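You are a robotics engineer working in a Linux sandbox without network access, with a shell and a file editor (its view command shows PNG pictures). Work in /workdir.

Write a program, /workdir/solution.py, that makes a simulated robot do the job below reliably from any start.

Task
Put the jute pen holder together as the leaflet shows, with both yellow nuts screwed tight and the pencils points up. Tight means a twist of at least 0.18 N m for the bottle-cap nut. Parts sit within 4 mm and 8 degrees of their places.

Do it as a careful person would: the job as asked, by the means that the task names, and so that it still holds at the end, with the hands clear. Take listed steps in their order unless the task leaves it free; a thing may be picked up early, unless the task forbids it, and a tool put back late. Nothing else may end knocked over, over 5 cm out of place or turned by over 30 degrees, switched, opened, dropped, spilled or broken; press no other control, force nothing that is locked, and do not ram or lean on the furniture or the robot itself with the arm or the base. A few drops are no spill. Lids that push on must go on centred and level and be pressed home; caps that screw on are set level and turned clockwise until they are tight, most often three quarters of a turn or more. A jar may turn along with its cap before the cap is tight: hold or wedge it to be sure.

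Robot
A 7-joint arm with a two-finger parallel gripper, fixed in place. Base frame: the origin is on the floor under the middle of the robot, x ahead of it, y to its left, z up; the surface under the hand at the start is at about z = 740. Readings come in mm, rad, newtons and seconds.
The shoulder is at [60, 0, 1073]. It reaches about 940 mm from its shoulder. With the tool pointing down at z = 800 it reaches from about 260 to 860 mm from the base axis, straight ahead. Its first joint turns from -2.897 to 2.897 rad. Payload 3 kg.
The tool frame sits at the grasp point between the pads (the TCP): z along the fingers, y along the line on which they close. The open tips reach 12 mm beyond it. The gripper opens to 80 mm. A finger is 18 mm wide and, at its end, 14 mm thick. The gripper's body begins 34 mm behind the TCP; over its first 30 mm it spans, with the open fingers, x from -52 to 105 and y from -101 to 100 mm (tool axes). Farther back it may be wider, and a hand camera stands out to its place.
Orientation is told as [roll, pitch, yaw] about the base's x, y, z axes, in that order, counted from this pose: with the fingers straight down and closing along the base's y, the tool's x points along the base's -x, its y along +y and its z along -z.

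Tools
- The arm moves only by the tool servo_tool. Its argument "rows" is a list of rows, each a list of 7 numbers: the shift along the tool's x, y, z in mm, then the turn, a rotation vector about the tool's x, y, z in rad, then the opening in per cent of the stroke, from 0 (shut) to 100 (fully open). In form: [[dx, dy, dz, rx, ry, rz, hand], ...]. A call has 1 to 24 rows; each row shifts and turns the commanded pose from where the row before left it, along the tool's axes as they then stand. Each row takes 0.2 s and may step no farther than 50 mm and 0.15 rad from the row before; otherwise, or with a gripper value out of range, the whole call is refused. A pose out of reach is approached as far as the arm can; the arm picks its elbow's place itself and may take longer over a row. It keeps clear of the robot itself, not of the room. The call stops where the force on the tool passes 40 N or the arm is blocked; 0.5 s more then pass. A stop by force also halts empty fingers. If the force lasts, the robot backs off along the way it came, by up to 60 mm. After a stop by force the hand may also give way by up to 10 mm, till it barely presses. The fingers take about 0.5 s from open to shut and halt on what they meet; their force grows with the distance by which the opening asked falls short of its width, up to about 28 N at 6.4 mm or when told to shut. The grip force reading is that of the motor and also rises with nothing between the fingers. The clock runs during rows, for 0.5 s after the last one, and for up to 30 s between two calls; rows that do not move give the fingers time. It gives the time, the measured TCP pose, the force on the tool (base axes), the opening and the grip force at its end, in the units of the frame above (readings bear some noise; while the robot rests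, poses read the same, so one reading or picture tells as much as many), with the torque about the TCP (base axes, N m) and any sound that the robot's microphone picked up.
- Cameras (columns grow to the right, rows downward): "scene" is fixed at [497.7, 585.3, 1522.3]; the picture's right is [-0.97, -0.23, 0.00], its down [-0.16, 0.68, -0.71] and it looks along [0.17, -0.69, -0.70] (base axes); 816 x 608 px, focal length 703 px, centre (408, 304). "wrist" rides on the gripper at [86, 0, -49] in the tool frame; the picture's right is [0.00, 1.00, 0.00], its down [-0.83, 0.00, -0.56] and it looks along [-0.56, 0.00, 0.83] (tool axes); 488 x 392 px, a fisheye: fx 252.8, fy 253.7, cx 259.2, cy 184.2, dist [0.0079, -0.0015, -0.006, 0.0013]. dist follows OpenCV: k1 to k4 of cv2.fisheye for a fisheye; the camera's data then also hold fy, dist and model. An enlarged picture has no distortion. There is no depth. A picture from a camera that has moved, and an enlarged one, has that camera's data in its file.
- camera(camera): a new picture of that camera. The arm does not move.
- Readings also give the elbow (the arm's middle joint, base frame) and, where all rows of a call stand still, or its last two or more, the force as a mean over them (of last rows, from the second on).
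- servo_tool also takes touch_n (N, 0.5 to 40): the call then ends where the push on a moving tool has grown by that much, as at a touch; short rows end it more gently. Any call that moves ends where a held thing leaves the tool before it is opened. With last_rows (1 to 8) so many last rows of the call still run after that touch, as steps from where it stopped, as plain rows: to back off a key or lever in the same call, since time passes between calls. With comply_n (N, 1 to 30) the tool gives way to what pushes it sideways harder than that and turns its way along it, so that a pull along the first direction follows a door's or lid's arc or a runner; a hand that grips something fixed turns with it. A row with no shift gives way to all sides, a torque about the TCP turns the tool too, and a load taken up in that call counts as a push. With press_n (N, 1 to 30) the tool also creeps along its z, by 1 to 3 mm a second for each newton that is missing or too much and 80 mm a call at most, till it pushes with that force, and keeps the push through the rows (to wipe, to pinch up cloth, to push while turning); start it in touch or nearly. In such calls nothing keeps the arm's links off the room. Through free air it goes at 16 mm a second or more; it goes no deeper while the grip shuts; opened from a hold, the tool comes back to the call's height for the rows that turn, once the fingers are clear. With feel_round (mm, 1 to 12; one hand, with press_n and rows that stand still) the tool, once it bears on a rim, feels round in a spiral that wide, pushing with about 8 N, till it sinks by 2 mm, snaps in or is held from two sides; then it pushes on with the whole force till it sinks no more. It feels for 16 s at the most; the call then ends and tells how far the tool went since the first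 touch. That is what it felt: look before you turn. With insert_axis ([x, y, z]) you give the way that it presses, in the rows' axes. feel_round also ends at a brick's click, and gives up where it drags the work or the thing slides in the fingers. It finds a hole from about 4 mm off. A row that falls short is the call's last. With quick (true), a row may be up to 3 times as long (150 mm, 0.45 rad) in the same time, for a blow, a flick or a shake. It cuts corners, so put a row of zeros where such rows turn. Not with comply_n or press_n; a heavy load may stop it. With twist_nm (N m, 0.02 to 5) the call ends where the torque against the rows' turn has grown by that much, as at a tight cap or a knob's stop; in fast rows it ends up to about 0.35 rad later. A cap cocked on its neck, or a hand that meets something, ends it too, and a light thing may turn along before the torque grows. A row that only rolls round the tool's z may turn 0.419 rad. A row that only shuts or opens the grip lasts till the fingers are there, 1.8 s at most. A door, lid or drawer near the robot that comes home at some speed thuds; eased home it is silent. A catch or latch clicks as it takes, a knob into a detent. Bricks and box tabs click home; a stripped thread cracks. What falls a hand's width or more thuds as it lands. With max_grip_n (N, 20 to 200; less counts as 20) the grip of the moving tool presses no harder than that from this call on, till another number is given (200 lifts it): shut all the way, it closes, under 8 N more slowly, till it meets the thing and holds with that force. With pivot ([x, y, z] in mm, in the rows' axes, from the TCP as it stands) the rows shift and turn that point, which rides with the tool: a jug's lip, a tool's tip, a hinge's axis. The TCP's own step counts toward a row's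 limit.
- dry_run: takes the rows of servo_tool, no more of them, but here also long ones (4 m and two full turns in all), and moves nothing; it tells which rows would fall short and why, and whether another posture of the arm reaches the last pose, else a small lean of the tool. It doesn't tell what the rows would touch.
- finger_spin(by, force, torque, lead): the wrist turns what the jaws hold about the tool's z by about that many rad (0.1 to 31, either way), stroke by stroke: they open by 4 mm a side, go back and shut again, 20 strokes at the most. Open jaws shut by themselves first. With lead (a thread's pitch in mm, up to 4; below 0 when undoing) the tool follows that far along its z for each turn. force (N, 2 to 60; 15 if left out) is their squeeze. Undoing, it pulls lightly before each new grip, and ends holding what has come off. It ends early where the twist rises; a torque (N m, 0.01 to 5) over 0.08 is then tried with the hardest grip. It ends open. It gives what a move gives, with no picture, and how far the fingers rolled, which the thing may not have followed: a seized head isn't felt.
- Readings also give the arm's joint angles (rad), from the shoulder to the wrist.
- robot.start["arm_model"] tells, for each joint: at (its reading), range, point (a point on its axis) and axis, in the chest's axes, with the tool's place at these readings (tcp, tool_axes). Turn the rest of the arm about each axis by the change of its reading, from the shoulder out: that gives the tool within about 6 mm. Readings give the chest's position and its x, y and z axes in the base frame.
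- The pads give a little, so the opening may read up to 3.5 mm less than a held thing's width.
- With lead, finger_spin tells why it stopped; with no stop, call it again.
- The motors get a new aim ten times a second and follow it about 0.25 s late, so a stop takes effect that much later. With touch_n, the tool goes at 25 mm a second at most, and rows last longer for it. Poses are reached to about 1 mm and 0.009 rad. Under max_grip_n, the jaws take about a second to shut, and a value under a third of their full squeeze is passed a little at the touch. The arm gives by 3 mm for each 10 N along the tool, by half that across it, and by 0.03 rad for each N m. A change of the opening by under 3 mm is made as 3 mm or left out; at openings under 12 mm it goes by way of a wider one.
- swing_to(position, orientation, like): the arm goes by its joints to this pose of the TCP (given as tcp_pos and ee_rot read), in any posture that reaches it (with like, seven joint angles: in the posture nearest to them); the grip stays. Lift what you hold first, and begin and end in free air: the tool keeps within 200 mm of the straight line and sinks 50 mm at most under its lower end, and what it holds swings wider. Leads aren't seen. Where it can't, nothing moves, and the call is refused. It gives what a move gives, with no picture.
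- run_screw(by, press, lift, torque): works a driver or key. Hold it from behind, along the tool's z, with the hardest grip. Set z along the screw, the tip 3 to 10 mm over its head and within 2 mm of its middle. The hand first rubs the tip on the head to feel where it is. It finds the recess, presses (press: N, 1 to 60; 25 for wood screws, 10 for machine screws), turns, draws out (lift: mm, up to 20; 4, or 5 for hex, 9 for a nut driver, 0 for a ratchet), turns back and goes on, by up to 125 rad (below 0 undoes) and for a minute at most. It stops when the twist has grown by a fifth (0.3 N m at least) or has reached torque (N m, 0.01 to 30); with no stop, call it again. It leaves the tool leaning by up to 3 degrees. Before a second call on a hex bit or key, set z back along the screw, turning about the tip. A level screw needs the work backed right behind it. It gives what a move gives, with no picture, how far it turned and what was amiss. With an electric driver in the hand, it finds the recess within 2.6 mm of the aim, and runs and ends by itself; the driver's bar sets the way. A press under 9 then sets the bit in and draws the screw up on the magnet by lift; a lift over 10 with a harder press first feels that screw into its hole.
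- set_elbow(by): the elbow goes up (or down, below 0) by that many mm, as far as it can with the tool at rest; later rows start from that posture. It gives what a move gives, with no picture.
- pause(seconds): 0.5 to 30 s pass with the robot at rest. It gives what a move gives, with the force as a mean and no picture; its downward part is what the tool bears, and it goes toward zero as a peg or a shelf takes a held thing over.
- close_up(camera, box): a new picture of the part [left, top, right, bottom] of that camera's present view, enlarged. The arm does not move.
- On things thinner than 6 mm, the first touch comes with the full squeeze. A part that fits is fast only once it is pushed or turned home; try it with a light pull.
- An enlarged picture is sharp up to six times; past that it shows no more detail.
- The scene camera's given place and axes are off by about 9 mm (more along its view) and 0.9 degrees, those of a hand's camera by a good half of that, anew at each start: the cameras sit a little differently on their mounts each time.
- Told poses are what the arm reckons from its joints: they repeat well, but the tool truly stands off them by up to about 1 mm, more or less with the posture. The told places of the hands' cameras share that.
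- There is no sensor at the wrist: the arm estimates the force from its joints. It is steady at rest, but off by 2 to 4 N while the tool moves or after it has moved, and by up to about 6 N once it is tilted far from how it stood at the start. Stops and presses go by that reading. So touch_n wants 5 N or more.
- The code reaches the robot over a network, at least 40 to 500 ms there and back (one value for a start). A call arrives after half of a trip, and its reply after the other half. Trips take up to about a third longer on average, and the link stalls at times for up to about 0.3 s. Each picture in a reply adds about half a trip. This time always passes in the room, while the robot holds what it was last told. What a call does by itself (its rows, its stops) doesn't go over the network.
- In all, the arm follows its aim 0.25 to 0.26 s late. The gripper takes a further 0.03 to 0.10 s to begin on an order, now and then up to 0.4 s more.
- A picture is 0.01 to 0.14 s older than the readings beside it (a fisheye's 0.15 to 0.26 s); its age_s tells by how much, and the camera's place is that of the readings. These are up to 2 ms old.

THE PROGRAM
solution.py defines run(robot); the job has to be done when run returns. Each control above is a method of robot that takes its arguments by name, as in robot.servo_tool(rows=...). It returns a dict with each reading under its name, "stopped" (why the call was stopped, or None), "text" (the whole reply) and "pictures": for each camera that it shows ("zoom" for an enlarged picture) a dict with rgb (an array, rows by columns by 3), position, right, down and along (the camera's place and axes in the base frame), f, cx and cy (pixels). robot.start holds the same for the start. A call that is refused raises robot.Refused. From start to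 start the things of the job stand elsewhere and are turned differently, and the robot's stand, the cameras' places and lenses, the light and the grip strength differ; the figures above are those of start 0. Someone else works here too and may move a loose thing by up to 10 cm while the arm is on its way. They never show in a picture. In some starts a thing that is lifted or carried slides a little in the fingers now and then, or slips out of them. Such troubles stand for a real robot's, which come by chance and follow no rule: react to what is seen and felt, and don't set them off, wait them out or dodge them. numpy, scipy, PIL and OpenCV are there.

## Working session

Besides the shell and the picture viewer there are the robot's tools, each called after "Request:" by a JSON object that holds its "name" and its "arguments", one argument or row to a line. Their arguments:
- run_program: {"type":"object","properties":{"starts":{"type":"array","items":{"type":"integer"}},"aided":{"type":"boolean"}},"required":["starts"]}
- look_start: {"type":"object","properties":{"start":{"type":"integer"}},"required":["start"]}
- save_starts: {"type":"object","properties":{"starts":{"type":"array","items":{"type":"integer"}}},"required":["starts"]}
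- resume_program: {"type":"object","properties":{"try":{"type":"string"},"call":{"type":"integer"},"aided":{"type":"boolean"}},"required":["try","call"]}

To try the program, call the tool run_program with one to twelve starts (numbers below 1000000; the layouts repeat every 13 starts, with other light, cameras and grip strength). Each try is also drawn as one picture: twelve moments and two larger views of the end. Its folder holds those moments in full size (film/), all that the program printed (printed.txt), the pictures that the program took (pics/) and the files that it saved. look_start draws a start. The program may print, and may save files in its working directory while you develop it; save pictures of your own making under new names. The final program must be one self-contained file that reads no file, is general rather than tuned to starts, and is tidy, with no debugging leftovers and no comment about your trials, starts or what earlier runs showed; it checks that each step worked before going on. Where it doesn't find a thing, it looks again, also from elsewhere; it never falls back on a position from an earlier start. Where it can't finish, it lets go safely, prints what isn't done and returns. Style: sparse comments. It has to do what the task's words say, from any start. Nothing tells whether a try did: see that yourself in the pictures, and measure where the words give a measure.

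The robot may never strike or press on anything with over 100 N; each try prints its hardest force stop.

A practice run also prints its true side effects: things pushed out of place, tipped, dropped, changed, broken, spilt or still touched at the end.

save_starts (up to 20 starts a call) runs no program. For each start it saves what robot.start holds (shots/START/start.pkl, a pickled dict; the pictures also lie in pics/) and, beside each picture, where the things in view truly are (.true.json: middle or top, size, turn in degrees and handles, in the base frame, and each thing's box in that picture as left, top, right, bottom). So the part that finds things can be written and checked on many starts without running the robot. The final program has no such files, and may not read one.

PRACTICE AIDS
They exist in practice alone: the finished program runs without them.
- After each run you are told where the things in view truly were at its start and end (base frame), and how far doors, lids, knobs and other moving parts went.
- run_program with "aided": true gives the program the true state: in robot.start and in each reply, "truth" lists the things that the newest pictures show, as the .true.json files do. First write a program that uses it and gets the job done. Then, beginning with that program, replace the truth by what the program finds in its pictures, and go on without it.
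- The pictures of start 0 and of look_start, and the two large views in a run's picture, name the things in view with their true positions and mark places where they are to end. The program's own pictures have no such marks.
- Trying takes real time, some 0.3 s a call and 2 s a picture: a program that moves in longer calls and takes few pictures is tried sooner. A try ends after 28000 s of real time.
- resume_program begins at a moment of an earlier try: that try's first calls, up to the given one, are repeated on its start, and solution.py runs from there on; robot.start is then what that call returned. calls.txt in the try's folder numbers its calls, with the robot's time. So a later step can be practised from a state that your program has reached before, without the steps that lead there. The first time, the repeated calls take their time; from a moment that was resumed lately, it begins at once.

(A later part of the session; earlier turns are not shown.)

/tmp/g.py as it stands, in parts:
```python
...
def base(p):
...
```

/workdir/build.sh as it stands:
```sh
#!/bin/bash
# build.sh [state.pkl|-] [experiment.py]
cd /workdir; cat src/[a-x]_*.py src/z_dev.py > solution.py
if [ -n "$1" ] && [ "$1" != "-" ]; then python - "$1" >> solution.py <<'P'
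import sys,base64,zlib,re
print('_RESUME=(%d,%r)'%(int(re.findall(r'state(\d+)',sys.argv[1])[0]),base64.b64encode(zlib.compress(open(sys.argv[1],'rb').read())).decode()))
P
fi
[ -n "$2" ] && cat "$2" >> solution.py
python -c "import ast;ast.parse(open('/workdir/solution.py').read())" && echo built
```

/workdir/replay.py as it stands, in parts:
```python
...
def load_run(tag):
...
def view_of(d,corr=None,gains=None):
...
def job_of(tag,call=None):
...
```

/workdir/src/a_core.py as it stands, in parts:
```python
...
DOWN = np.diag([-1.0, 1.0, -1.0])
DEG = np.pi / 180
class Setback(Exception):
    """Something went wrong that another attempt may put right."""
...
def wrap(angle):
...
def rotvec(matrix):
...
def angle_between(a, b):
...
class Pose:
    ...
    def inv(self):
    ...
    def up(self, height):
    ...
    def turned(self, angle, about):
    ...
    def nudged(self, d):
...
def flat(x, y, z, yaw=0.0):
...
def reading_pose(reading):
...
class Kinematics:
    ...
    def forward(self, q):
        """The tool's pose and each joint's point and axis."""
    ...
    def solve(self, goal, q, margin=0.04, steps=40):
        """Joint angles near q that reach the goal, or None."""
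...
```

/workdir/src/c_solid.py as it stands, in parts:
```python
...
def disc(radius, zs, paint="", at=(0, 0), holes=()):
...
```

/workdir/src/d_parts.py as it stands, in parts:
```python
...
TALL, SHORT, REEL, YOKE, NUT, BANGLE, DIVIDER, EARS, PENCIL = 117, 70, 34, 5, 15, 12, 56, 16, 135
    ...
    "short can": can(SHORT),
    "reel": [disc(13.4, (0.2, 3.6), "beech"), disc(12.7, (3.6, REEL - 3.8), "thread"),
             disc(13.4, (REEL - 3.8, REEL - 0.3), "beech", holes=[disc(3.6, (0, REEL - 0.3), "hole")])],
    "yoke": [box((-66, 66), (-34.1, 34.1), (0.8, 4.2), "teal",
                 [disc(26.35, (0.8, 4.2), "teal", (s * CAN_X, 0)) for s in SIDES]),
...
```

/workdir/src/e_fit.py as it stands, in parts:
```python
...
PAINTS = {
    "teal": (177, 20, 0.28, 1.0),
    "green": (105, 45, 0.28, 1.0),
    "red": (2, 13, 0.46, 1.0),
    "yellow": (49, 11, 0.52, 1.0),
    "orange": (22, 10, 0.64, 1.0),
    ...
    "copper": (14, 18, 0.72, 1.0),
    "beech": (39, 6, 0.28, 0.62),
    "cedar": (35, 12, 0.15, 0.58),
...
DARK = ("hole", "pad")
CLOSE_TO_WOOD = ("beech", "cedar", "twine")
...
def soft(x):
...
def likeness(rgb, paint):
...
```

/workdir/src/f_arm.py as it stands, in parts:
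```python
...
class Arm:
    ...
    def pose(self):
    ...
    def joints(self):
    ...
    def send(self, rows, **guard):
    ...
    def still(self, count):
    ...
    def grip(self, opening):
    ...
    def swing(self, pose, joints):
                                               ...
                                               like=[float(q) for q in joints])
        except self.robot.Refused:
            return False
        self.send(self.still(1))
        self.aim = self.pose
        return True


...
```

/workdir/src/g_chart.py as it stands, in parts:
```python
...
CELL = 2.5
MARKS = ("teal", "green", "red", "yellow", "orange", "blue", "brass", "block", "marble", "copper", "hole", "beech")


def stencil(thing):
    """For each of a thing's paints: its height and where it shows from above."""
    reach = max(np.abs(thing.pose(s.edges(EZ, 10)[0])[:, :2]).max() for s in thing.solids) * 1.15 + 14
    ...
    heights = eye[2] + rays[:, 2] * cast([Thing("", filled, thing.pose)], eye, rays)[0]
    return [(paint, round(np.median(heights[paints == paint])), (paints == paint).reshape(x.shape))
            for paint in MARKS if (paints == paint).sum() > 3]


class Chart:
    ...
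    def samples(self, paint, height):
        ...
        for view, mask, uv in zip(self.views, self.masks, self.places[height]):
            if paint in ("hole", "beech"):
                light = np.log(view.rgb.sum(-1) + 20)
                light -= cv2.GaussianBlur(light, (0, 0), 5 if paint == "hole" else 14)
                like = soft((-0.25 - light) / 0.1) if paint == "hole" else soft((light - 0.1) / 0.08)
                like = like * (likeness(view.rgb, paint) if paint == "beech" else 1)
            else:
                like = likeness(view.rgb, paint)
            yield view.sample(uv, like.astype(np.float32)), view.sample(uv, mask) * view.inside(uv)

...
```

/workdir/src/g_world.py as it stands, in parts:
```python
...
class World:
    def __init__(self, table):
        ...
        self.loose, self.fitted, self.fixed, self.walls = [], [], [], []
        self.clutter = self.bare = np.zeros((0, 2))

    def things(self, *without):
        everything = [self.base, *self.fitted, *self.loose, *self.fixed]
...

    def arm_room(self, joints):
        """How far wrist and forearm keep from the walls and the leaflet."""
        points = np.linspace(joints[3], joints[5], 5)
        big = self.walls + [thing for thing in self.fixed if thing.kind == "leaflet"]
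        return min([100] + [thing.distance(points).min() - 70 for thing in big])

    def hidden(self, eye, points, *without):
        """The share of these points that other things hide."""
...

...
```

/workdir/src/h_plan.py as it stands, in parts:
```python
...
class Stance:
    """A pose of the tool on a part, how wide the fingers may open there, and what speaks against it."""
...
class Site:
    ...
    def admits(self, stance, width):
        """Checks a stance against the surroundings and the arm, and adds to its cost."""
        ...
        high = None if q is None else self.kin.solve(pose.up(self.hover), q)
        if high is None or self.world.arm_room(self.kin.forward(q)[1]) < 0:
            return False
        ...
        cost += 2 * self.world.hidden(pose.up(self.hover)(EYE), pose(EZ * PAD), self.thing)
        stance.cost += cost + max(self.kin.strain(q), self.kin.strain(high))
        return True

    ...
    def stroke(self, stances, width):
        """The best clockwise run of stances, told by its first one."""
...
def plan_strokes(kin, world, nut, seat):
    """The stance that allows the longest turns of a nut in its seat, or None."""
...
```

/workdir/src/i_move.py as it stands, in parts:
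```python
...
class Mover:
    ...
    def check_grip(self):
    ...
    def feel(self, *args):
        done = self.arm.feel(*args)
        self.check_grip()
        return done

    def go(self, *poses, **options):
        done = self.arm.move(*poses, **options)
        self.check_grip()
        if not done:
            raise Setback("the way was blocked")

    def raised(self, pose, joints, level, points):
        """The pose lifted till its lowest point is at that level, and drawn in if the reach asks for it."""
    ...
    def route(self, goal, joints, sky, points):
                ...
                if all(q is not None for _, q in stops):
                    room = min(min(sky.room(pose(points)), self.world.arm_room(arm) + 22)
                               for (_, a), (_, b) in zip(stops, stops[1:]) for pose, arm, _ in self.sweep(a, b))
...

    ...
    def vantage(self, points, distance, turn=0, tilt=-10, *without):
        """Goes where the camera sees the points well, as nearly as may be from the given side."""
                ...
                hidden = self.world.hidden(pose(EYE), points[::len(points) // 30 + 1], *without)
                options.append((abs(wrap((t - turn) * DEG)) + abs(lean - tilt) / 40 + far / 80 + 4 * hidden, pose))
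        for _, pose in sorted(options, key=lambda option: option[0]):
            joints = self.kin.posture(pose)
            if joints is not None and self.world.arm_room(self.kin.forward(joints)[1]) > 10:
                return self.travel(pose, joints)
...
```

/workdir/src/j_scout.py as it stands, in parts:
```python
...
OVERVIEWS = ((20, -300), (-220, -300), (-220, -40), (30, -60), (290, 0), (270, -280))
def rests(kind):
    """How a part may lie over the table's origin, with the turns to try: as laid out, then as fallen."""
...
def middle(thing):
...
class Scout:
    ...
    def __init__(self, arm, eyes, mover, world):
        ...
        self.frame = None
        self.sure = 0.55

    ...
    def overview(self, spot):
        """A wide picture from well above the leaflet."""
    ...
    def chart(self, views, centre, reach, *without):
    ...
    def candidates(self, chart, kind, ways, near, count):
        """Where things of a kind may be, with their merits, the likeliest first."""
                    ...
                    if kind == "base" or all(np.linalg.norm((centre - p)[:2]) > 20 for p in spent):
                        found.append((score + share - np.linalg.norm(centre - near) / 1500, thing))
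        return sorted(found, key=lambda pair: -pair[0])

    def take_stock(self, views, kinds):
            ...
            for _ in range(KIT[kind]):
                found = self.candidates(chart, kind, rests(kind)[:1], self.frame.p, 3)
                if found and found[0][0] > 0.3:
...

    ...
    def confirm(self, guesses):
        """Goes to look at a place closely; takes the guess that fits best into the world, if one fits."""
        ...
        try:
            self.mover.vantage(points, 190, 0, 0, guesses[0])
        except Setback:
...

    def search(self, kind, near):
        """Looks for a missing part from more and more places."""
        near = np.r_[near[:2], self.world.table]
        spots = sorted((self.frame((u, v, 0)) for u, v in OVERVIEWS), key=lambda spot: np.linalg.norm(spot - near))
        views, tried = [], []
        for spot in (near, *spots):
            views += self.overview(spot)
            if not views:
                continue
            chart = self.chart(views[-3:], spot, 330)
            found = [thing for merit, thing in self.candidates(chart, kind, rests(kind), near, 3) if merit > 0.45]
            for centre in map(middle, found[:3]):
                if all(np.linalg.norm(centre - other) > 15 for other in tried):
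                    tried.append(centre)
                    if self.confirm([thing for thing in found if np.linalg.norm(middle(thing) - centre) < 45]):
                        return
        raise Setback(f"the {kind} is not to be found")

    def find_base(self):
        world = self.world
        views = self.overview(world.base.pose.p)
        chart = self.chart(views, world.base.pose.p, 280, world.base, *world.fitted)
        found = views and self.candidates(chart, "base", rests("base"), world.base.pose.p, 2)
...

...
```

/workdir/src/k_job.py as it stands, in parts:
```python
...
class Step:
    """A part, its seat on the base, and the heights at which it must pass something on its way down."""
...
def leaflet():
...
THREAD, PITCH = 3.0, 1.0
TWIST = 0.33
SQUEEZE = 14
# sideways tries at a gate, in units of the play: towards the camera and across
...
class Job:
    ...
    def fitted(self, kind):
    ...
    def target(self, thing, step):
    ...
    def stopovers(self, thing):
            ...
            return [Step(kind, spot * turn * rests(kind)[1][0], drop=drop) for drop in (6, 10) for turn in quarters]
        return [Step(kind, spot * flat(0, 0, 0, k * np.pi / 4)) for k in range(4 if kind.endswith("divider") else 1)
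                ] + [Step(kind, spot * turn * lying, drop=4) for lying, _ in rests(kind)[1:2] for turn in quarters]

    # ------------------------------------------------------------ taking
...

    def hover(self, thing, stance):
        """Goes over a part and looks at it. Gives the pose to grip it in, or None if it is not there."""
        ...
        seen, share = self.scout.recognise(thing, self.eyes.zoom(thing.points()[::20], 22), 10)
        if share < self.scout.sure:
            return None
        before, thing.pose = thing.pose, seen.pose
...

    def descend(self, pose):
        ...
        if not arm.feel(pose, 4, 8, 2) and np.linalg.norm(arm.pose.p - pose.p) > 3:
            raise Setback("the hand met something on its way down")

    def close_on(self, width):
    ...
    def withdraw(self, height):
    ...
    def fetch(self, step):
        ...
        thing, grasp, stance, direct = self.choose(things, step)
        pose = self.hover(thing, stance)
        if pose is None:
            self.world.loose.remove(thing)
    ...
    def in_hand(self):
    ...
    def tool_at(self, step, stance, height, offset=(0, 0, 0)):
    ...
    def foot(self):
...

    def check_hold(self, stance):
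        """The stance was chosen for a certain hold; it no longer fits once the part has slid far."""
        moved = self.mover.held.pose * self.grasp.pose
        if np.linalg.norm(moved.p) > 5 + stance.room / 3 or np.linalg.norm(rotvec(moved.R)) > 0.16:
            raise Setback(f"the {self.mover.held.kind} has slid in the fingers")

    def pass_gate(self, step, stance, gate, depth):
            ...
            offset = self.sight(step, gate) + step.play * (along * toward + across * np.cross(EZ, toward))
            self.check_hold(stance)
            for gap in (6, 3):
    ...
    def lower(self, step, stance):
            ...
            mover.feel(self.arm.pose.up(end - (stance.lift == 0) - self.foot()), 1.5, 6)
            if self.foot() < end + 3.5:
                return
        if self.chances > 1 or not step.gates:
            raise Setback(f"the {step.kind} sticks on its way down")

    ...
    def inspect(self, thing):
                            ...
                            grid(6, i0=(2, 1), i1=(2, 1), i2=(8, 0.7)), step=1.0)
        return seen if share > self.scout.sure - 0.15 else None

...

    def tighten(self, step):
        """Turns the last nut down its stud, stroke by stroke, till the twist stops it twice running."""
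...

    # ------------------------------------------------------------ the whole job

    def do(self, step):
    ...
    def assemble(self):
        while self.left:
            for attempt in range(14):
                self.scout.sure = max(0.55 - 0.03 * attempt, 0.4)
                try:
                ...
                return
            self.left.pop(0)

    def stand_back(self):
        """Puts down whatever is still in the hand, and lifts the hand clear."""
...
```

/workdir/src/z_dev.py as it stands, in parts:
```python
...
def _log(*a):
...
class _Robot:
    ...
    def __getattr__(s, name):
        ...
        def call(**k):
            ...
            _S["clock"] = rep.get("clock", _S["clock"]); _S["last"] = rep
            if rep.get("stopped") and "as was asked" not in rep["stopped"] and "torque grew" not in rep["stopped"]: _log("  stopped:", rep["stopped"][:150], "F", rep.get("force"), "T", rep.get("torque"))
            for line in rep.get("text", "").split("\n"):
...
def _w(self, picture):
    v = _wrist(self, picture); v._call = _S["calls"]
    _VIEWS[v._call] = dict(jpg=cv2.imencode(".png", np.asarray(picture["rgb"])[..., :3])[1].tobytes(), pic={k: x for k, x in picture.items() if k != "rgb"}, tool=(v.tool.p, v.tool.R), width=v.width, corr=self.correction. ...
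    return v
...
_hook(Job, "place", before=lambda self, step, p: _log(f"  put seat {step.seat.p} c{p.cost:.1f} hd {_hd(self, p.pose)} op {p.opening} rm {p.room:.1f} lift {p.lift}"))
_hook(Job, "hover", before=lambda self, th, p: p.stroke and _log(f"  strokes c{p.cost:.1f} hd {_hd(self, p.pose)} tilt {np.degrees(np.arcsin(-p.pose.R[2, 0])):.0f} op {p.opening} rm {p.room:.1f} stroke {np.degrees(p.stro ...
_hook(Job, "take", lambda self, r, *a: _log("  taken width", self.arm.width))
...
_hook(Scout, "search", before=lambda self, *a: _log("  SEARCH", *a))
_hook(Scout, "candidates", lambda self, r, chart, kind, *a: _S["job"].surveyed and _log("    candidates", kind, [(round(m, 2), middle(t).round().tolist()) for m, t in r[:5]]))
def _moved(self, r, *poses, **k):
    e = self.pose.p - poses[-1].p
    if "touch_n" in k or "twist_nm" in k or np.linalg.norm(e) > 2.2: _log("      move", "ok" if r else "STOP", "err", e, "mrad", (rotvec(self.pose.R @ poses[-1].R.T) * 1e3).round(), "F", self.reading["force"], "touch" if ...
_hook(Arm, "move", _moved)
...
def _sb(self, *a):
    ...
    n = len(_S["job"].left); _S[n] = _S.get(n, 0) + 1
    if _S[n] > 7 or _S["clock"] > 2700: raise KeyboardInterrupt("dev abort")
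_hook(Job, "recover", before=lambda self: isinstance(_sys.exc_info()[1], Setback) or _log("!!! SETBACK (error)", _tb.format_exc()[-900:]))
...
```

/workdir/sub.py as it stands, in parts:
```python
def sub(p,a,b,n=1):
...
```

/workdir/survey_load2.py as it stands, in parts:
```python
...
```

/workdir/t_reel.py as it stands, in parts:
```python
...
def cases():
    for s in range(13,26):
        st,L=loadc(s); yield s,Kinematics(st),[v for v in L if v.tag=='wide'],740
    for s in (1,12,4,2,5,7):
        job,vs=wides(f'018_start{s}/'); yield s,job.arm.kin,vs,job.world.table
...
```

View /workdir/v/a.png

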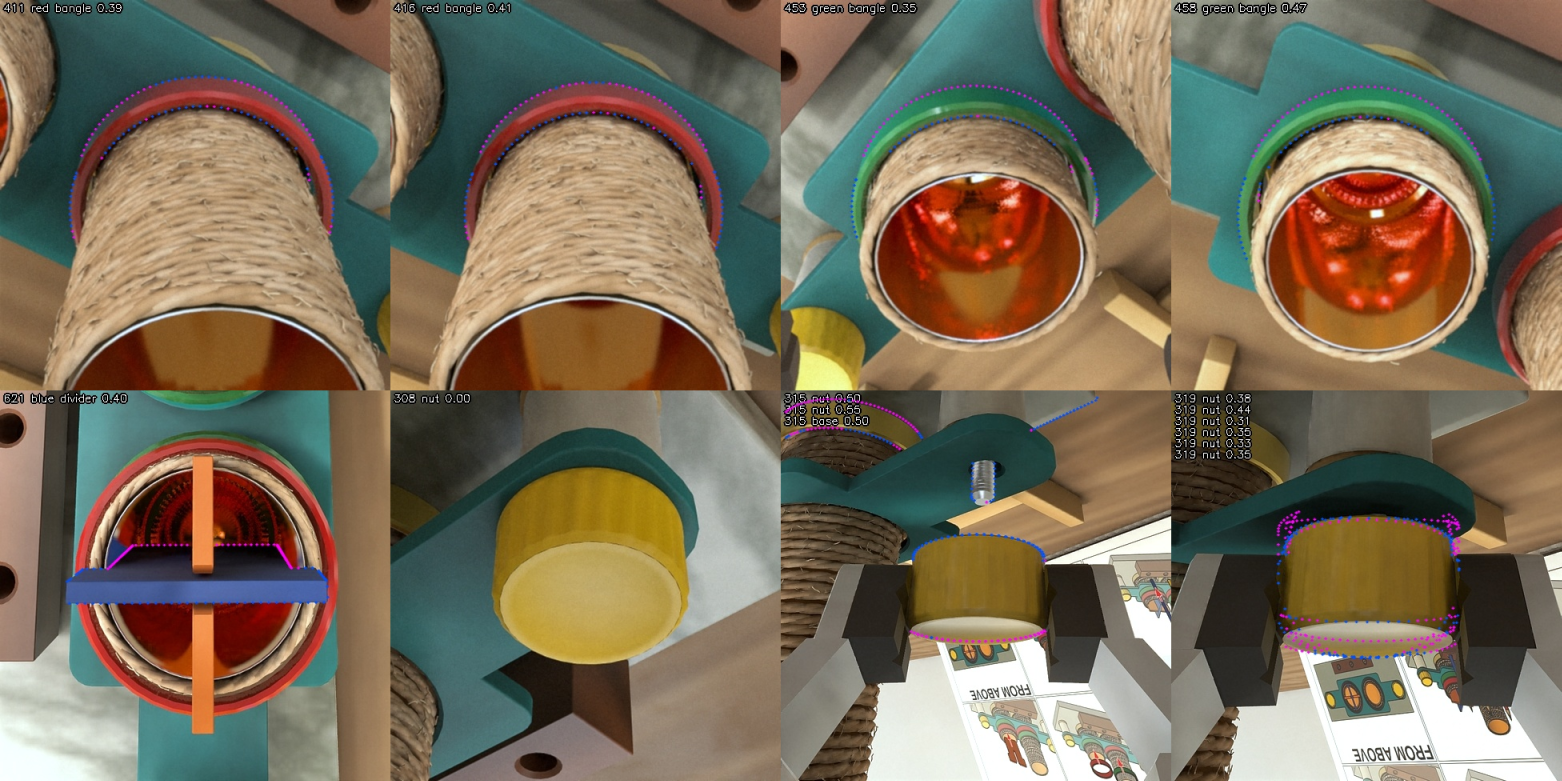

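```bash
cd /workdir && rm -rf src_bak3 && cp -r src src_bak3 && python - <<'P'
from sub import sub
# A. tightening
sub('k_job.py','''TWIST = 0.33
''','''TIGHT, JAMMED = 0.22, 1.0
''')
s=open('src/k_job.py').read()
a=s.index('    def tighten(self, step):'); b=s.index('    # ------------------------------------------------------------ the whole job')
s=s[:a]+'''    def stroke(self, home, stance, axis):
        """Grips the nut, turns it and lets go; gives the twist that the fingers held at the end."""
        arm = self.arm

        def arc(start, end, step):
            return [home.turned(-a, axis) for a in np.linspace(start, end, int(abs(end - start) / step) + 2)[1:]]

        if angle_between(home, arm.pose) > 0.05:
            self.mover.go(*arc(angle_between(home, arm.aim), 0, 0.145), turn=0.149, rest=1)
        if np.linalg.norm((arm.pose.p - home.p)[:2]) > 0.9:
            self.mover.go(home, rest=1)
        self.close_on(30)
        poses = arc(0, stance.stroke - 0.06, 0.145) + arc(stance.stroke - 0.06, stance.stroke, 0.021)
        self.mover.go(*(pose.up(-1) for pose in poses), turn=0.149, free=False, twist_nm=JAMMED)
        loaded = arm.reading["torque"][2]
        arm.grip(stance.opening)
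        return loaded - arm.reading["torque"][2]

    def tighten(self, step):
        """Turns the last nut down its stud till it has twice stood up to the fingers' full grip."""
        nut, seat = self.world.fitted[-1], self.world.base.pose * step.seat
        stance = plan_strokes(self.arm.kin, self.world, nut, seat)
        if not stance:
            raise Setback("there is no room to turn the nut")
        stance.pose = nut.pose * seat.inv() * stance.pose
        home = self.hover(nut, stance, 0.35)
        if home is None:
            self.scout.find_base()
            raise Setback("the nut is not to be seen on its stud")
        self.descend(home)
        full, twists = THREAD / PITCH * 2 * np.pi, []
        while len(twists) < 2 or (max(twists) < TIGHT and len(twists) < 5):
            if step.turned > 2 * full:
                step.turned = 1.5 * full
                raise Setback("the nut does not come tight")
            twist = self.stroke(home, stance, nut.pose.p)
            sunk = PITCH * np.clip(full - step.turned, 0, stance.stroke) / (2 * np.pi)
            step.turned, home, nut.pose = step.turned + stance.stroke, home.up(-sunk), nut.pose.up(-sunk)
            if step.turned > 0.9 * full and twist > TIGHT / 2:
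                twists.append(twist)
        self.withdraw(50)
        nut.pose = seat
        seen = self.inspect(nut)
        if not seen or seen.pose.p[2] > seat.p[2] + 2.2:
            raise Setback("the nut is not down on the yoke")
        print(f"The nut stands up to a twist of {max(twists):.2f} N m.")
        return True

'''+s[b:]
open('src/k_job.py','w').write(s)
sub('k_job.py','def hover(self, thing, stance):','def hover(self, thing, stance, sure):')
sub('k_job.py','''        if share < self.scout.sure:
            return None''','''        if share < sure:
            return None''')
sub('k_job.py','pose = self.hover(thing, stance)\n','pose = self.hover(thing, stance, self.scout.sure)\n')
sub('k_job.py','return seen if share > self.scout.sure - 0.15 else None','return seen if share > (0.45 if thing.solids[0].paint in CLOSE_TO_WOOD else 0.27) else None')
sub('k_job.py','self.scout.sure = max(0.55 - 0.03 * attempt, 0.4)','self.scout.sure = 0.58 - 0.008 * attempt')
sub('k_job.py','for attempt in range(14):','for attempt in range(20):')
sub('j_scout.py','self.sure = 0.55','self.sure = 0.58')
# B. wrist, taboo poses
sub('g_world.py','''    def arm_room(self, joints):
        """How far wrist and forearm keep from the walls and the leaflet."""
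        points = np.linspace(joints[3], joints[5], 5)
''','''    def arm_room(self, tool, joints, _axes=None):
        """How far wrist and forearm keep from the walls and the leaflet."""
        points = np.vstack([np.linspace(joints[3], joints[5], 5), tool([(0, 0, -200), (0, 0, -265)])])
''')
sub('h_plan.py','self.world.arm_room(self.kin.forward(q)[1])','self.world.arm_room(*self.kin.forward(q)[:2])')
sub('i_move.py','self.world.arm_room(arm)','self.world.arm_room(pose, arm)')
sub('i_move.py','self.world.arm_room(self.kin.forward(joints)[1])','self.world.arm_room(*self.kin.forward(joints)[:2])')
sub('g_world.py',', _axes=None','')
sub('g_world.py','''        self.clutter = self.bare = np.zeros((0, 2))
''','''        self.clutter = self.bare = np.zeros((0, 2))
        self.mishaps = []
''')
sub('g_world.py','''    def hidden(self''','''    def ill_luck(self, tool):
        """How often the hand has been blocked on its way to about this pose."""
        return sum(np.linalg.norm((tool.p - other.p)[:2]) < 25 and angle_between(tool, other) < 0.25
                   for other in self.mishaps)

    def hidden(self''')
sub('h_plan.py','''        stance.cost += cost + max(''','''        cost += 7 * self.world.ill_luck(pose)
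        stance.cost += cost + max(''')
sub('i_move.py','''        if not done:
            raise Setback("the way was blocked")
''','''        if not done:
            self.world.mishaps.append(poses[-1])
            raise Setback("the way was blocked")
''')
sub('i_move.py','''                options.append((abs(wrap((t - turn) * DEG)) + abs(lean - tilt) / 40 + far / 80 + 4 * hidden, pose))
''','''                cost = abs(wrap((t - turn) * DEG)) + abs(lean - tilt) / 40 + far / 80
                options.append((cost + 4 * hidden + 7 * self.world.ill_luck(pose), pose))
''')
sub('k_job.py','''            raise Setback("the hand met something on its way down")''','''            self.world.mishaps.append(pose)
            raise Setback("the hand met something on its way down")''')
sub('k_job.py','''            self.left.pop(0)
''','''            self.left.pop(0)
            self.world.mishaps.clear()
''')
sub('f_arm.py','''        except self.robot.Refused:
            return False
        self.send(self.still(1))
        self.aim = self.pose
        return True
''','''        except self.robot.Refused:
            return False
        self.send(self.still(1))
        self.aim = self.pose
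        return True
''')
sub('i_move.py','''                self.check_grip()
        arm.opening''','''                self.check_grip()
                if np.linalg.norm(arm.pose.p - pose.p) > 15:
                    self.world.mishaps.append(goal)
                    raise Setback("the way was blocked")
        arm.opening''')
# C. changed holds
sub('k_job.py','''    def check_hold(self, stance):
        """The stance was chosen for a certain hold; it no longer fits once the part has slid far."""
        moved = self.mover.held.pose * self.grasp.pose
        if np.linalg.norm(moved.p) > 5 + stance.room / 3 or np.linalg.norm(rotvec(moved.R)) > 0.16:
            raise Setback(f"the {self.mover.held.kind} has slid in the fingers")
''','''    def check_hold(self, step, stance):
        """The stance was chosen for a certain hold; it may leave no room once the part has slid."""
        moved = self.mover.held.pose * self.grasp.pose
        shift, turn = np.linalg.norm(moved.p), np.linalg.norm(rotvec(moved.R))
        now = Stance(self.tool_at(step, stance, step.seat.p[2] + stance.lift + 2), stance.spin, 0)
        if turn > 0.16 or ((shift > 3 or turn > 0.04) and not self.target(self.in_hand(), step).admits(now, self.grasp.width)):
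            raise Setback(f"the {self.mover.held.kind} has slid in the fingers")
''')
sub('k_job.py','self.check_hold(stance)','self.check_hold(step, stance)',2)
sub('k_job.py','''        return [Step(kind, spot * flat(0, 0, 0, k * np.pi / 4)) for k in range(4 if kind.endswith("divider") else 1)
                ] + [Step(kind, spot * turn * lying, drop=4) for lying, _ in rests(kind)[1:2] for turn in quarters]
''','''        upright = [Step(kind, spot * flat(0, 0, 0, k * np.pi / 4), drop=drop)
                   for drop in (0, 5, 10) for k in range(4 if kind.endswith("divider") else 1)]
        return upright + [Step(kind, spot * turn * lying, drop=4) for lying, _ in rests(kind)[1:2] for turn in quarters]
''')
sub('k_job.py','''            if self.foot() < end + 3.5:
                return
        if self.chances > 1 or not step.gates:
''','''            if self.foot() < end + (3.5 if step.gates else 6):
                return
        if self.chances > 1 or not step.gates:
''')
# D. lying cans
sub('g_chart.py','''    return [(paint, round(np.median(heights[paints == paint])), (paints == paint).reshape(x.shape))
            for paint in MARKS if (paints == paint).sum() > 3]
''','''    marks = [paint for paint in MARKS if (paints == paint).sum() > 3] or ["twine"]
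    return [(paint, round(np.median(heights[paints == paint])), (paints == paint).reshape(x.shape)) for paint in marks]
''')
sub('g_chart.py','''MARKS = ("teal", "green", "red", "yellow", "orange", "blue", "brass", "block", "marble", "copper", "hole", "beech")
''','''MARKS = ("teal", "green", "red", "yellow", "orange", "blue", "brass", "block", "marble", "copper",
         "hole", "beech", "thread")
# paints that stand out by their brightness, and the size in pixels of the surroundings they are compared with
SHADES = {"hole": 5, "beech": 14, "twine": 25}
''')
sub('g_chart.py','''            if paint in ("hole", "beech"):
                light = np.log(view.rgb.sum(-1) + 20)
                light -= cv2.GaussianBlur(light, (0, 0), 5 if paint == "hole" else 14)
                like = soft((-0.25 - light) / 0.1) if paint == "hole" else soft((light - 0.1) / 0.08)
                like = like * (likeness(view.rgb, paint) if paint == "beech" else 1)
            else:
                like = likeness(view.rgb, paint)
''','''            like = likeness(view.rgb, paint) if paint in PAINTS else 1
            if paint in SHADES:
                light = np.log(view.rgb.sum(-1) + 20)
                light -= cv2.GaussianBlur(light, (0, 0), SHADES[paint])
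                like = like * (soft((-0.25 - light) / 0.1) if paint in DARK else soft((light - 0.1) / 0.08))
''')
sub('e_fit.py','"beech": (39, 6, 0.28, 0.62)','"beech": (38, 7, 0.28, 0.62)')
# E. search
sub('j_scout.py','''                        found.append((score + share - np.linalg.norm(centre - near) / 1500, thing))
''','''                        astray = min(np.linalg.norm(centre - near), 300) + 2 * max(
                            np.linalg.norm(centre - self.world.middle) - 400, 0)
                        found.append((0.7 * score + 1.4 * share - astray / 1500, thing))
''')
sub('j_scout.py','found = self.candidates(chart, kind, rests(kind)[:1], self.frame.p, 3)','found = self.candidates(chart, kind, rests(kind)[:1], world.middle, 7 if kind == "reel" else 3)')
s=open('src/j_scout.py').read()
a=s.index('    def search(self, kind, near):'); b=s.index('    def find_base(self):')
s=s[:a]+'''    def search(self, kind, near):
        """Looks for a missing part from more and more places."""
        near = np.r_[near[:2], self.world.table]
        spots = sorted((self.frame((u, v, 0)) for u, v in OVERVIEWS), key=lambda spot: np.linalg.norm(spot - near))
        self.searches += 1
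        views, tried = [], []
        for spot in (near, *spots):
            views += self.overview(spot)
            if not views:
                continue
            ranked = self.candidates(self.chart(views[-3:], spot, 330), kind, rests(kind), near, 5)
            found = [thing for merit, thing in ranked if merit > 0.5 / self.searches]
            for _ in range(3):
                found = [thing for thing in found if all(np.linalg.norm(middle(thing) - p) > 20 for p in tried)]
                if found:
                    tried.append(middle(found[0]))
                    if self.confirm([thing for thing in found if np.linalg.norm(middle(thing) - tried[-1]) < 45]):
                        self.searches = 0
                        return
        raise Setback(f"the {kind} is not to be found")

'''+s[b:]
open('src/j_scout.py','w').write(s)
sub('j_scout.py','''        self.sure = 0.58
''','''        self.sure = 0.58    # the share of an outline that has to fit
        self.searches = 0   # how often the missing part has been looked for
''')
sub('j_scout.py','self.mover.vantage(points, 190, 0, 0, guesses[0])','self.mover.vantage(points, 190, 70 * (self.searches - 1), 0, guesses[0])')
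sub('z_dev.py','''_hook(Job, "hover", before=lambda self, th, p: p.stroke''','''_hook(Job, "stroke", lambda self, r, *a: _log(f"  twist {r:.2f}"))
_hook(Job, "hover", before=lambda self, th, p, _: p.stroke''')
sub('z_dev.py','''if "touch_n" in k or "twist_nm" in k or''','''if "touch_n" in k or "twist_nm" in k or''')
sub('z_dev.py',''' and "torque grew" not in rep["stopped"]''','')
sub('z_dev.py','''[(round(m, 2), middle(t).round().tolist()) for m, t in r[:5]]''','''[(round(float(m), 2), middle(t).round().astype(int).tolist()) for m, t in r[:5]]''')
P
./build.sh -; sed -i 's/for s in range(13,26):/for s in (14,17):/; s/for s in (1,12,4,2,5,7):/for s in (2,12):/' t_reel.py; export OMP_NUM_THREADS=1; time python t_reel.py; cat t_plan.py
```

```text
built
14 x  0.41/0.21@-259,181 | x  0.41/0.18@-248,149 | x  0.40/0.06@-205,83 | x  0.39/0.23@-284,247 | x  0.39/0.06@-270,208
17 x  0.44/0.10@-200,62 | x  0.43/0.00@-660,-315 | x  0.42/0.08@-56,-25 | x  0.42/0.08@-112,-73 | x  0.41/0.06@-115,-125
2 x  0.42/0.14@-255,64 | x  0.41/0.06@-7,75 | x  0.40/0.04@-47,72 | x  0.39/0.06@88,-102 | x  0.39/0.04@585,-390
12 x  0.41/0.11@-194,101 | OK 0.40/0.56@-133,-371 | OK 0.39/0.59@-222,-351 | x  0.37/0.08@191,138 | x  0.36/0.15@511,181
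exec(open('/workdir/dev.py').read())
import time
ALL=pickle.load(open('layouts.pkl','rb'))
def job_for(s):
    A=ALL[s]; P=[]
    for k,p,R in A['parts']:
        if not any(q.kind==k and np.linalg.norm(q.pose.p-p)<10 for q in P): P.append(part(k,Pose(p,R)))
    T=Pose(*A['T']); w=World(740); w.base=[p for p in P if p.kind=='base'][0]; w.loose=[p for p in P if p.kind!='base']
    w.fixed=[part('leaflet',Pose(*A['lf'])),part('cradle',T),part('divider rack',T*Pose((-205,-15.5,0))),part('pencil rack',T*Pose((217,-25,0)))]
    w.walls=[Thing('wall',[box((-440,-400),(-600,500),(0,600))],T)]
    w.bare=T([(u,v,0) for u in range(-330,330,20) for v in range(-380,0,20)])[:,:2]
    class O: pass
    j=object.__new__(Job); j.arm=O(); j.arm.kin=Kinematics(start(s)); j.world=w; j.scout=O(); j.scout.frame=T; j.left=leaflet()
    return j
hd=lambda q,w:np.degrees(wrap(np.arctan2(-q.R[0,1],q.R[1,1])-w.base.pose.yaw))
if __name__=='__main__':
  lim=float(sys.argv[1])
  for s in map(int,sys.argv[2:]):
    j=job_for(s); w=j.world; kin=j.arm.kin; print('layout',s)
    for step in j.left:
        t=time.time(); goal=w.base.pose*step.seat
        if step.screw:
            b=plan_strokes(kin,w,w.fitted[-1],goal)
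            print('  strokes',b and f"c{b.cost:.1f} {np.degrees(b.stroke):.0f} tilt {np.degrees(np.arcsin(-b.pose.R[2,0])):.0f} rm {b.room:.1f}",f'{time.time()-t:.1f}s'); w.fitted[-1].pose=goal; continue
        c=[p for p in w.loose if p.kind==step.kind]
        if c:
            try:
                th,g,a,direct=j.choose(c,step); b=j.target(th,step).stance(g)
                if not direct or g.cost+a.cost+b.cost>lim:
                    print(f"  {step.kind:15s} {'' if direct else 'STOPOVER'} {time.time()-t:4.1f}s c{g.cost:4.1f} w{g.width} {np.round(g.pose((0,0,3))).astype(int)} t{np.degrees(np.arcsin(-g.pose.R[2,0])):.0f} |hd{hd(a.pose,w):4.0f} roll{np.degrees(a.pose.R[2,1]):3.0f} op{a.opening} rm{a.room:4.1f} sl{kin.slack(a.pose):3.0f} c{a.cost:.1f} |", b and f"hd{hd(b.pose,w):4.0f} rm{b.room:4.1f} l{b.lift} c{b.cost:.1f}")
            except Setback as e: print('  ',e); th=c[0]
            w.loose.remove(th)
        w.fitted.append(part(step.kind,goal))
real	1m4.622s
user	1m4.075s
sys	0m1.247s
```

```bash
cd /workdir && python - <<'P'
from sub import sub
sub('d_parts.py','''disc(13.4, (0.2, 3.6), "beech"), disc(12.7, (3.6, REEL - 3.8), "thread"),
''','''disc(13.4, (0.2, 3.6), "beech"),
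             disc(12.7, (3.6, REEL - 3.8), "thread", holes=[disc(3.6, (5, REEL - 3.8), "hole")]),
''')
P
export OMP_NUM_THREADS=1; time python t_reel.py
```

```text
14 OK 0.57/0.31@-69,-323 | OK 0.43/0.40@-271,-102 | x  0.40/0.30@471,-509 | x  0.39/0.02@440,-490 | x  0.37/0.11@383,-422
17 OK 0.65/0.42@-40,-354 | OK 0.61/0.54@-241,-124 | x  0.40/0.04@-55,-584 | x  0.38/0.12@441,75 | x  0.38/0.06@440,111
2 OK 0.67/0.58@-325,-168 | OK 0.53/0.48@-287,1 | x  0.41/0.21@400,-509 | x  0.36/0.03@-101,-6 | x  0.36/0.07@245,-427
12 OK 0.76/0.69@-133,-371 | OK 0.75/0.70@-222,-351 | x  0.36/0.07@113,-501 | x  0.35/0.01@318,-494 | x  0.34/0.08@551,-11
real	1m3.785s
user	1m3.546s
sys	0m1.055s
```

```bash
cd /workdir && export OMP_NUM_THREADS=1; (python t_plan.py 12 0 1 2 3 4 5 6 > /tmp/p1.txt &  python t_plan.py 12 7 8 9 10 11 12 > /tmp/p2.txt; wait); cat /tmp/p1.txt /tmp/p2.txt | cut -c1-170
```

```text
layout 0
  strokes c2.1 140 tilt -0 rm 2.7 2.0s
  strokes c2.8 120 tilt -20 rm 4.0 2.4s
layout 1
  strokes c2.1 140 tilt 10 rm 4.4 2.0s
  strokes c2.5 120 tilt -20 rm 4.0 1.8s
layout 2
  reel            STOPOVER 12.4s c 3.0 w26 [ 0  0 26] t32 |hd 147 roll-16 op40 rm 1.5 sl 10 c9.7 | hd 150 rm14.1 l0 c2.1
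  strokes c2.1 140 tilt -0 rm 2.7 1.9s
  strokes c2.8 120 tilt -20 rm 4.0 2.5s
layout 3
  strokes c2.1 140 tilt -0 rm 2.7 2.0s
  strokes c2.5 120 tilt -20 rm 4.0 2.2s
layout 4
  strokes c2.1 140 tilt 10 rm 4.4 2.0s
  strokes c5.3 60 tilt -20 rm 4.0 3.6s
  orange divider  STOPOVER  2.0s c 1.0 w50 [ 0  0 51] t32 |hd  93 roll  0 op64 rm10.7 sl 27 c0.8 | None
layout 5
  reel            STOPOVER  7.0s c 6.6 w26 [ 0  0 32] t40 |hd 146 roll -8 op40 rm 9.1 sl  3 c7.1 | hd 130 rm14.1 l0 c2.1
  strokes c2.1 140 tilt 10 rm 4.4 2.1s
  strokes c2.5 120 tilt -20 rm 4.0 1.8s
layout 6
  strokes c2.1 140 tilt -0 rm 2.7 1.9s
  strokes c3.6 120 tilt -20 rm 4.0 2.7s
layout 7
  reel            STOPOVER  7.4s c 9.6 w26 [-5  0 32] t40 |hd 139 roll-16 op40 rm 4.3 sl  5 c8.9 | hd 160 rm14.1 l0 c0.1
  strokes c2.1 140 tilt -0 rm 2.7 0.7s
  strokes c2.7 120 tilt -20 rm 4.0 2.5s
layout 8
  strokes c2.1 140 tilt 10 rm 4.4 2.0s
  strokes c2.5 120 tilt -20 rm 4.0 2.3s
layout 9
  reel            STOPOVER 18.8s c 7.1 w26 [ 0  0 32] t-46 |hd -27 roll  0 op40 rm 1.2 sl  5 c6.2 | hd  70 rm12.8 l0 c2.2
  strokes c2.1 140 tilt 10 rm 4.4 1.9s
  strokes c2.5 120 tilt -20 rm 4.0 1.9s
layout 10
  strokes c2.1 140 tilt 10 rm 4.4 1.9s
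  strokes c3.6 100 tilt -20 rm 4.0 2.8s
layout 11
  strokes c2.0 140 tilt 10 rm 4.4 1.9s
  strokes c2.5 120 tilt -20 rm 4.0 1.9s
layout 12
  strokes c2.1 140 tilt 10 rm 4.4 2.1s
  nut             STOPOVER  8.2s c 0.6 w50 [ 0  0 51] t25 |hd  87 roll  0 op64 rm21.8 sl 43 c0.4 | None
  strokes c2.5 120 tilt -20 rm 4.0 1.7s
```

```bash
cd /workdir && python - <<'P'
from sub import sub
sub('z_dev.py','''cv2.imencode(".png", np.asarray(picture["rgb"])[..., :3])''','''cv2.imencode(".jpg", np.asarray(picture["rgb"])[..., :3], [cv2.IMWRITE_JPEG_QUALITY, 97, cv2.IMWRITE_JPEG_SAMPLING_FACTOR, cv2.IMWRITE_JPEG_SAMPLING_FACTOR_444])''')
sub('z_dev.py','''for m, t in r[:5]]))''','''for m, t in r[:5]], "TRUTH", [(t["centre"], t["yaw"], t["tilt"]) for t in _S["last"].get("truth") or [] if all(w in t["name"] for w in kind.split())]))''')
sub('z_dev.py','if _S[n] > 7 or _S["clock"] > 2700','if _S[n] > 6 or _S["clock"] > 2000')
P
./build.sh -; python -c "
import cv2,numpy as np
print(len(cv2.imencode('.jpg', np.zeros((9,9,3),np.uint8), [cv2.IMWRITE_JPEG_QUALITY, 97, cv2.IMWRITE_JPEG_SAMPLING_FACTOR, cv2.IMWRITE_JPEG_SAMPLING_FACTOR_444])[1]))"; python -m pyflakes solution.py 2>&1 | head; df -h /workdir | tail -1
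```

```text
built
636
python3.13: No module named pyflakes
/dev/vda        252G  2.5G   79G   3% /
```

```bash
cd /workdir && cat > mock.py <<'P'
exec(open('/workdir/replay.py').read())
class Mock:
    class Refused(Exception): pass
    def __init__(s,job):
        s.job=job; s.pose=job.arm.pose; s.q=job.arm.joints; s.w=job.arm.width; s.obj=None; s.tz=0; s.n=0
        job.arm.robot=job.eyes.robot=s
    def rd(s):
        q=s.job.arm.kin.solve(s.pose,s.q); s.q=s.q if q is None else q; s.n+=1
        g=s.obj is not None and s.w<s.obj
        return {'tcp_pos':s.pose.p.tolist(),'ee_rot':Rotation.from_matrix(s.pose.R@DOWN).as_euler('xyz').tolist(),'joint angles':list(s.q),'grip_width':s.obj if g else s.w,'grasp_force':28*g,'stopped':None,'force':[0,0,0],'torque':[0,0,s.tz*g],'text':''}
    def servo_tool(s,rows,**k):
        assert 1<=len(rows)<=24
        for r in rows:
            assert np.linalg.norm(r[:3])<=50 and np.linalg.norm(r[3:6])<=0.15 and 0<=r[6]<=100
            s.pose=s.pose.nudged(np.array(r)); s.w=r[6]*.8
        return s.rd()
    def swing_to(s,position,orientation,like):
        s.pose=reading_pose(dict(tcp_pos=position,ee_rot=orientation)); s.q=np.array(like); return s.rd()
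P
cat > x1.py <<'P'
exec(open('mock.py').read())
job=job_of('018_start1/',228); m=Mock(job); m.obj=30; m.tz=0.3
job.eyes.zoom=lambda *a:None; job.scout.recognise=lambda t,v,r:(t,1); job.inspect=lambda t:t
print(job.do(job.left[0]),np.degrees(job.left[0].turned),m.n)
job=job_of('018_start7/',154); m=Mock(job); m.obj=26; m.w=12
job.look_at_load=lambda *a:None
o=Job.place
def pl(s,step,st): print(step.seat.p,step.drop,st.cost); return o(s,step,st)
Job.place=pl
print(job.do(job.left[0]),m.n)
job=job_of('018_start12/'); V,F=load_run('018_start12/'); v=view_of(V[66]); sc=job.scout
job.world.loose=[t for t in job.world.loose if t.kind!='short can']
for k in ('short can','reel','nut','orange divider','red pencil'):
    t=time.time(); print(k,[(round(m,2),middle(t).round()) for m,t in sc.candidates(sc.chart([v],np.array([531,551,740]),330),k,rests(k),np.array([531,551,740]),5)[:4]],time.time()-t)
P
OMP_NUM_THREADS=1 python x1.py
```

```text
The nut stands up to a twist of 0.30 N m.
True 1120.0000000000002 38
[-131.332 -154.724    0.   ] 10 2.0609707363910443
False 9
short can [(np.float64(1.78), array([483., 487., 775.])), (np.float64(0.79), array([697., 549., 764.])), (np.float64(0.77), array([621., 231., 764.])), (np.float64(0.66), array([522., 544., 764.]))] 0.746962308883667
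reel [(np.float64(0.54), array([621., 513., 756.])), (np.float64(0.44), array([676., 550., 753.])), (np.float64(0.41), array([652., 378., 756.])), (np.float64(0.41), array([652., 303., 756.]))] 0.7478837966918945
nut [(np.float64(0.24), array([641., 624., 754.]))] 0.351729154586792
orange divider [(np.float64(0.64), array([491., 499., 741.])), (np.float64(0.49), array([494., 467., 771.])), (np.float64(0.39), array([465., 501., 771.])), (np.float64(0.37), array([503., 476., 741.]))] 0.9626598358154297
red pencil [(np.float64(0.44), array([513., 466., 743.])), (np.float64(0.41), array([514., 465., 757.])), (np.float64(0.39), array([467., 493., 743.])), (np.float64(0.38), array([436., 492., 757.]))] 0.9242689609527588
```

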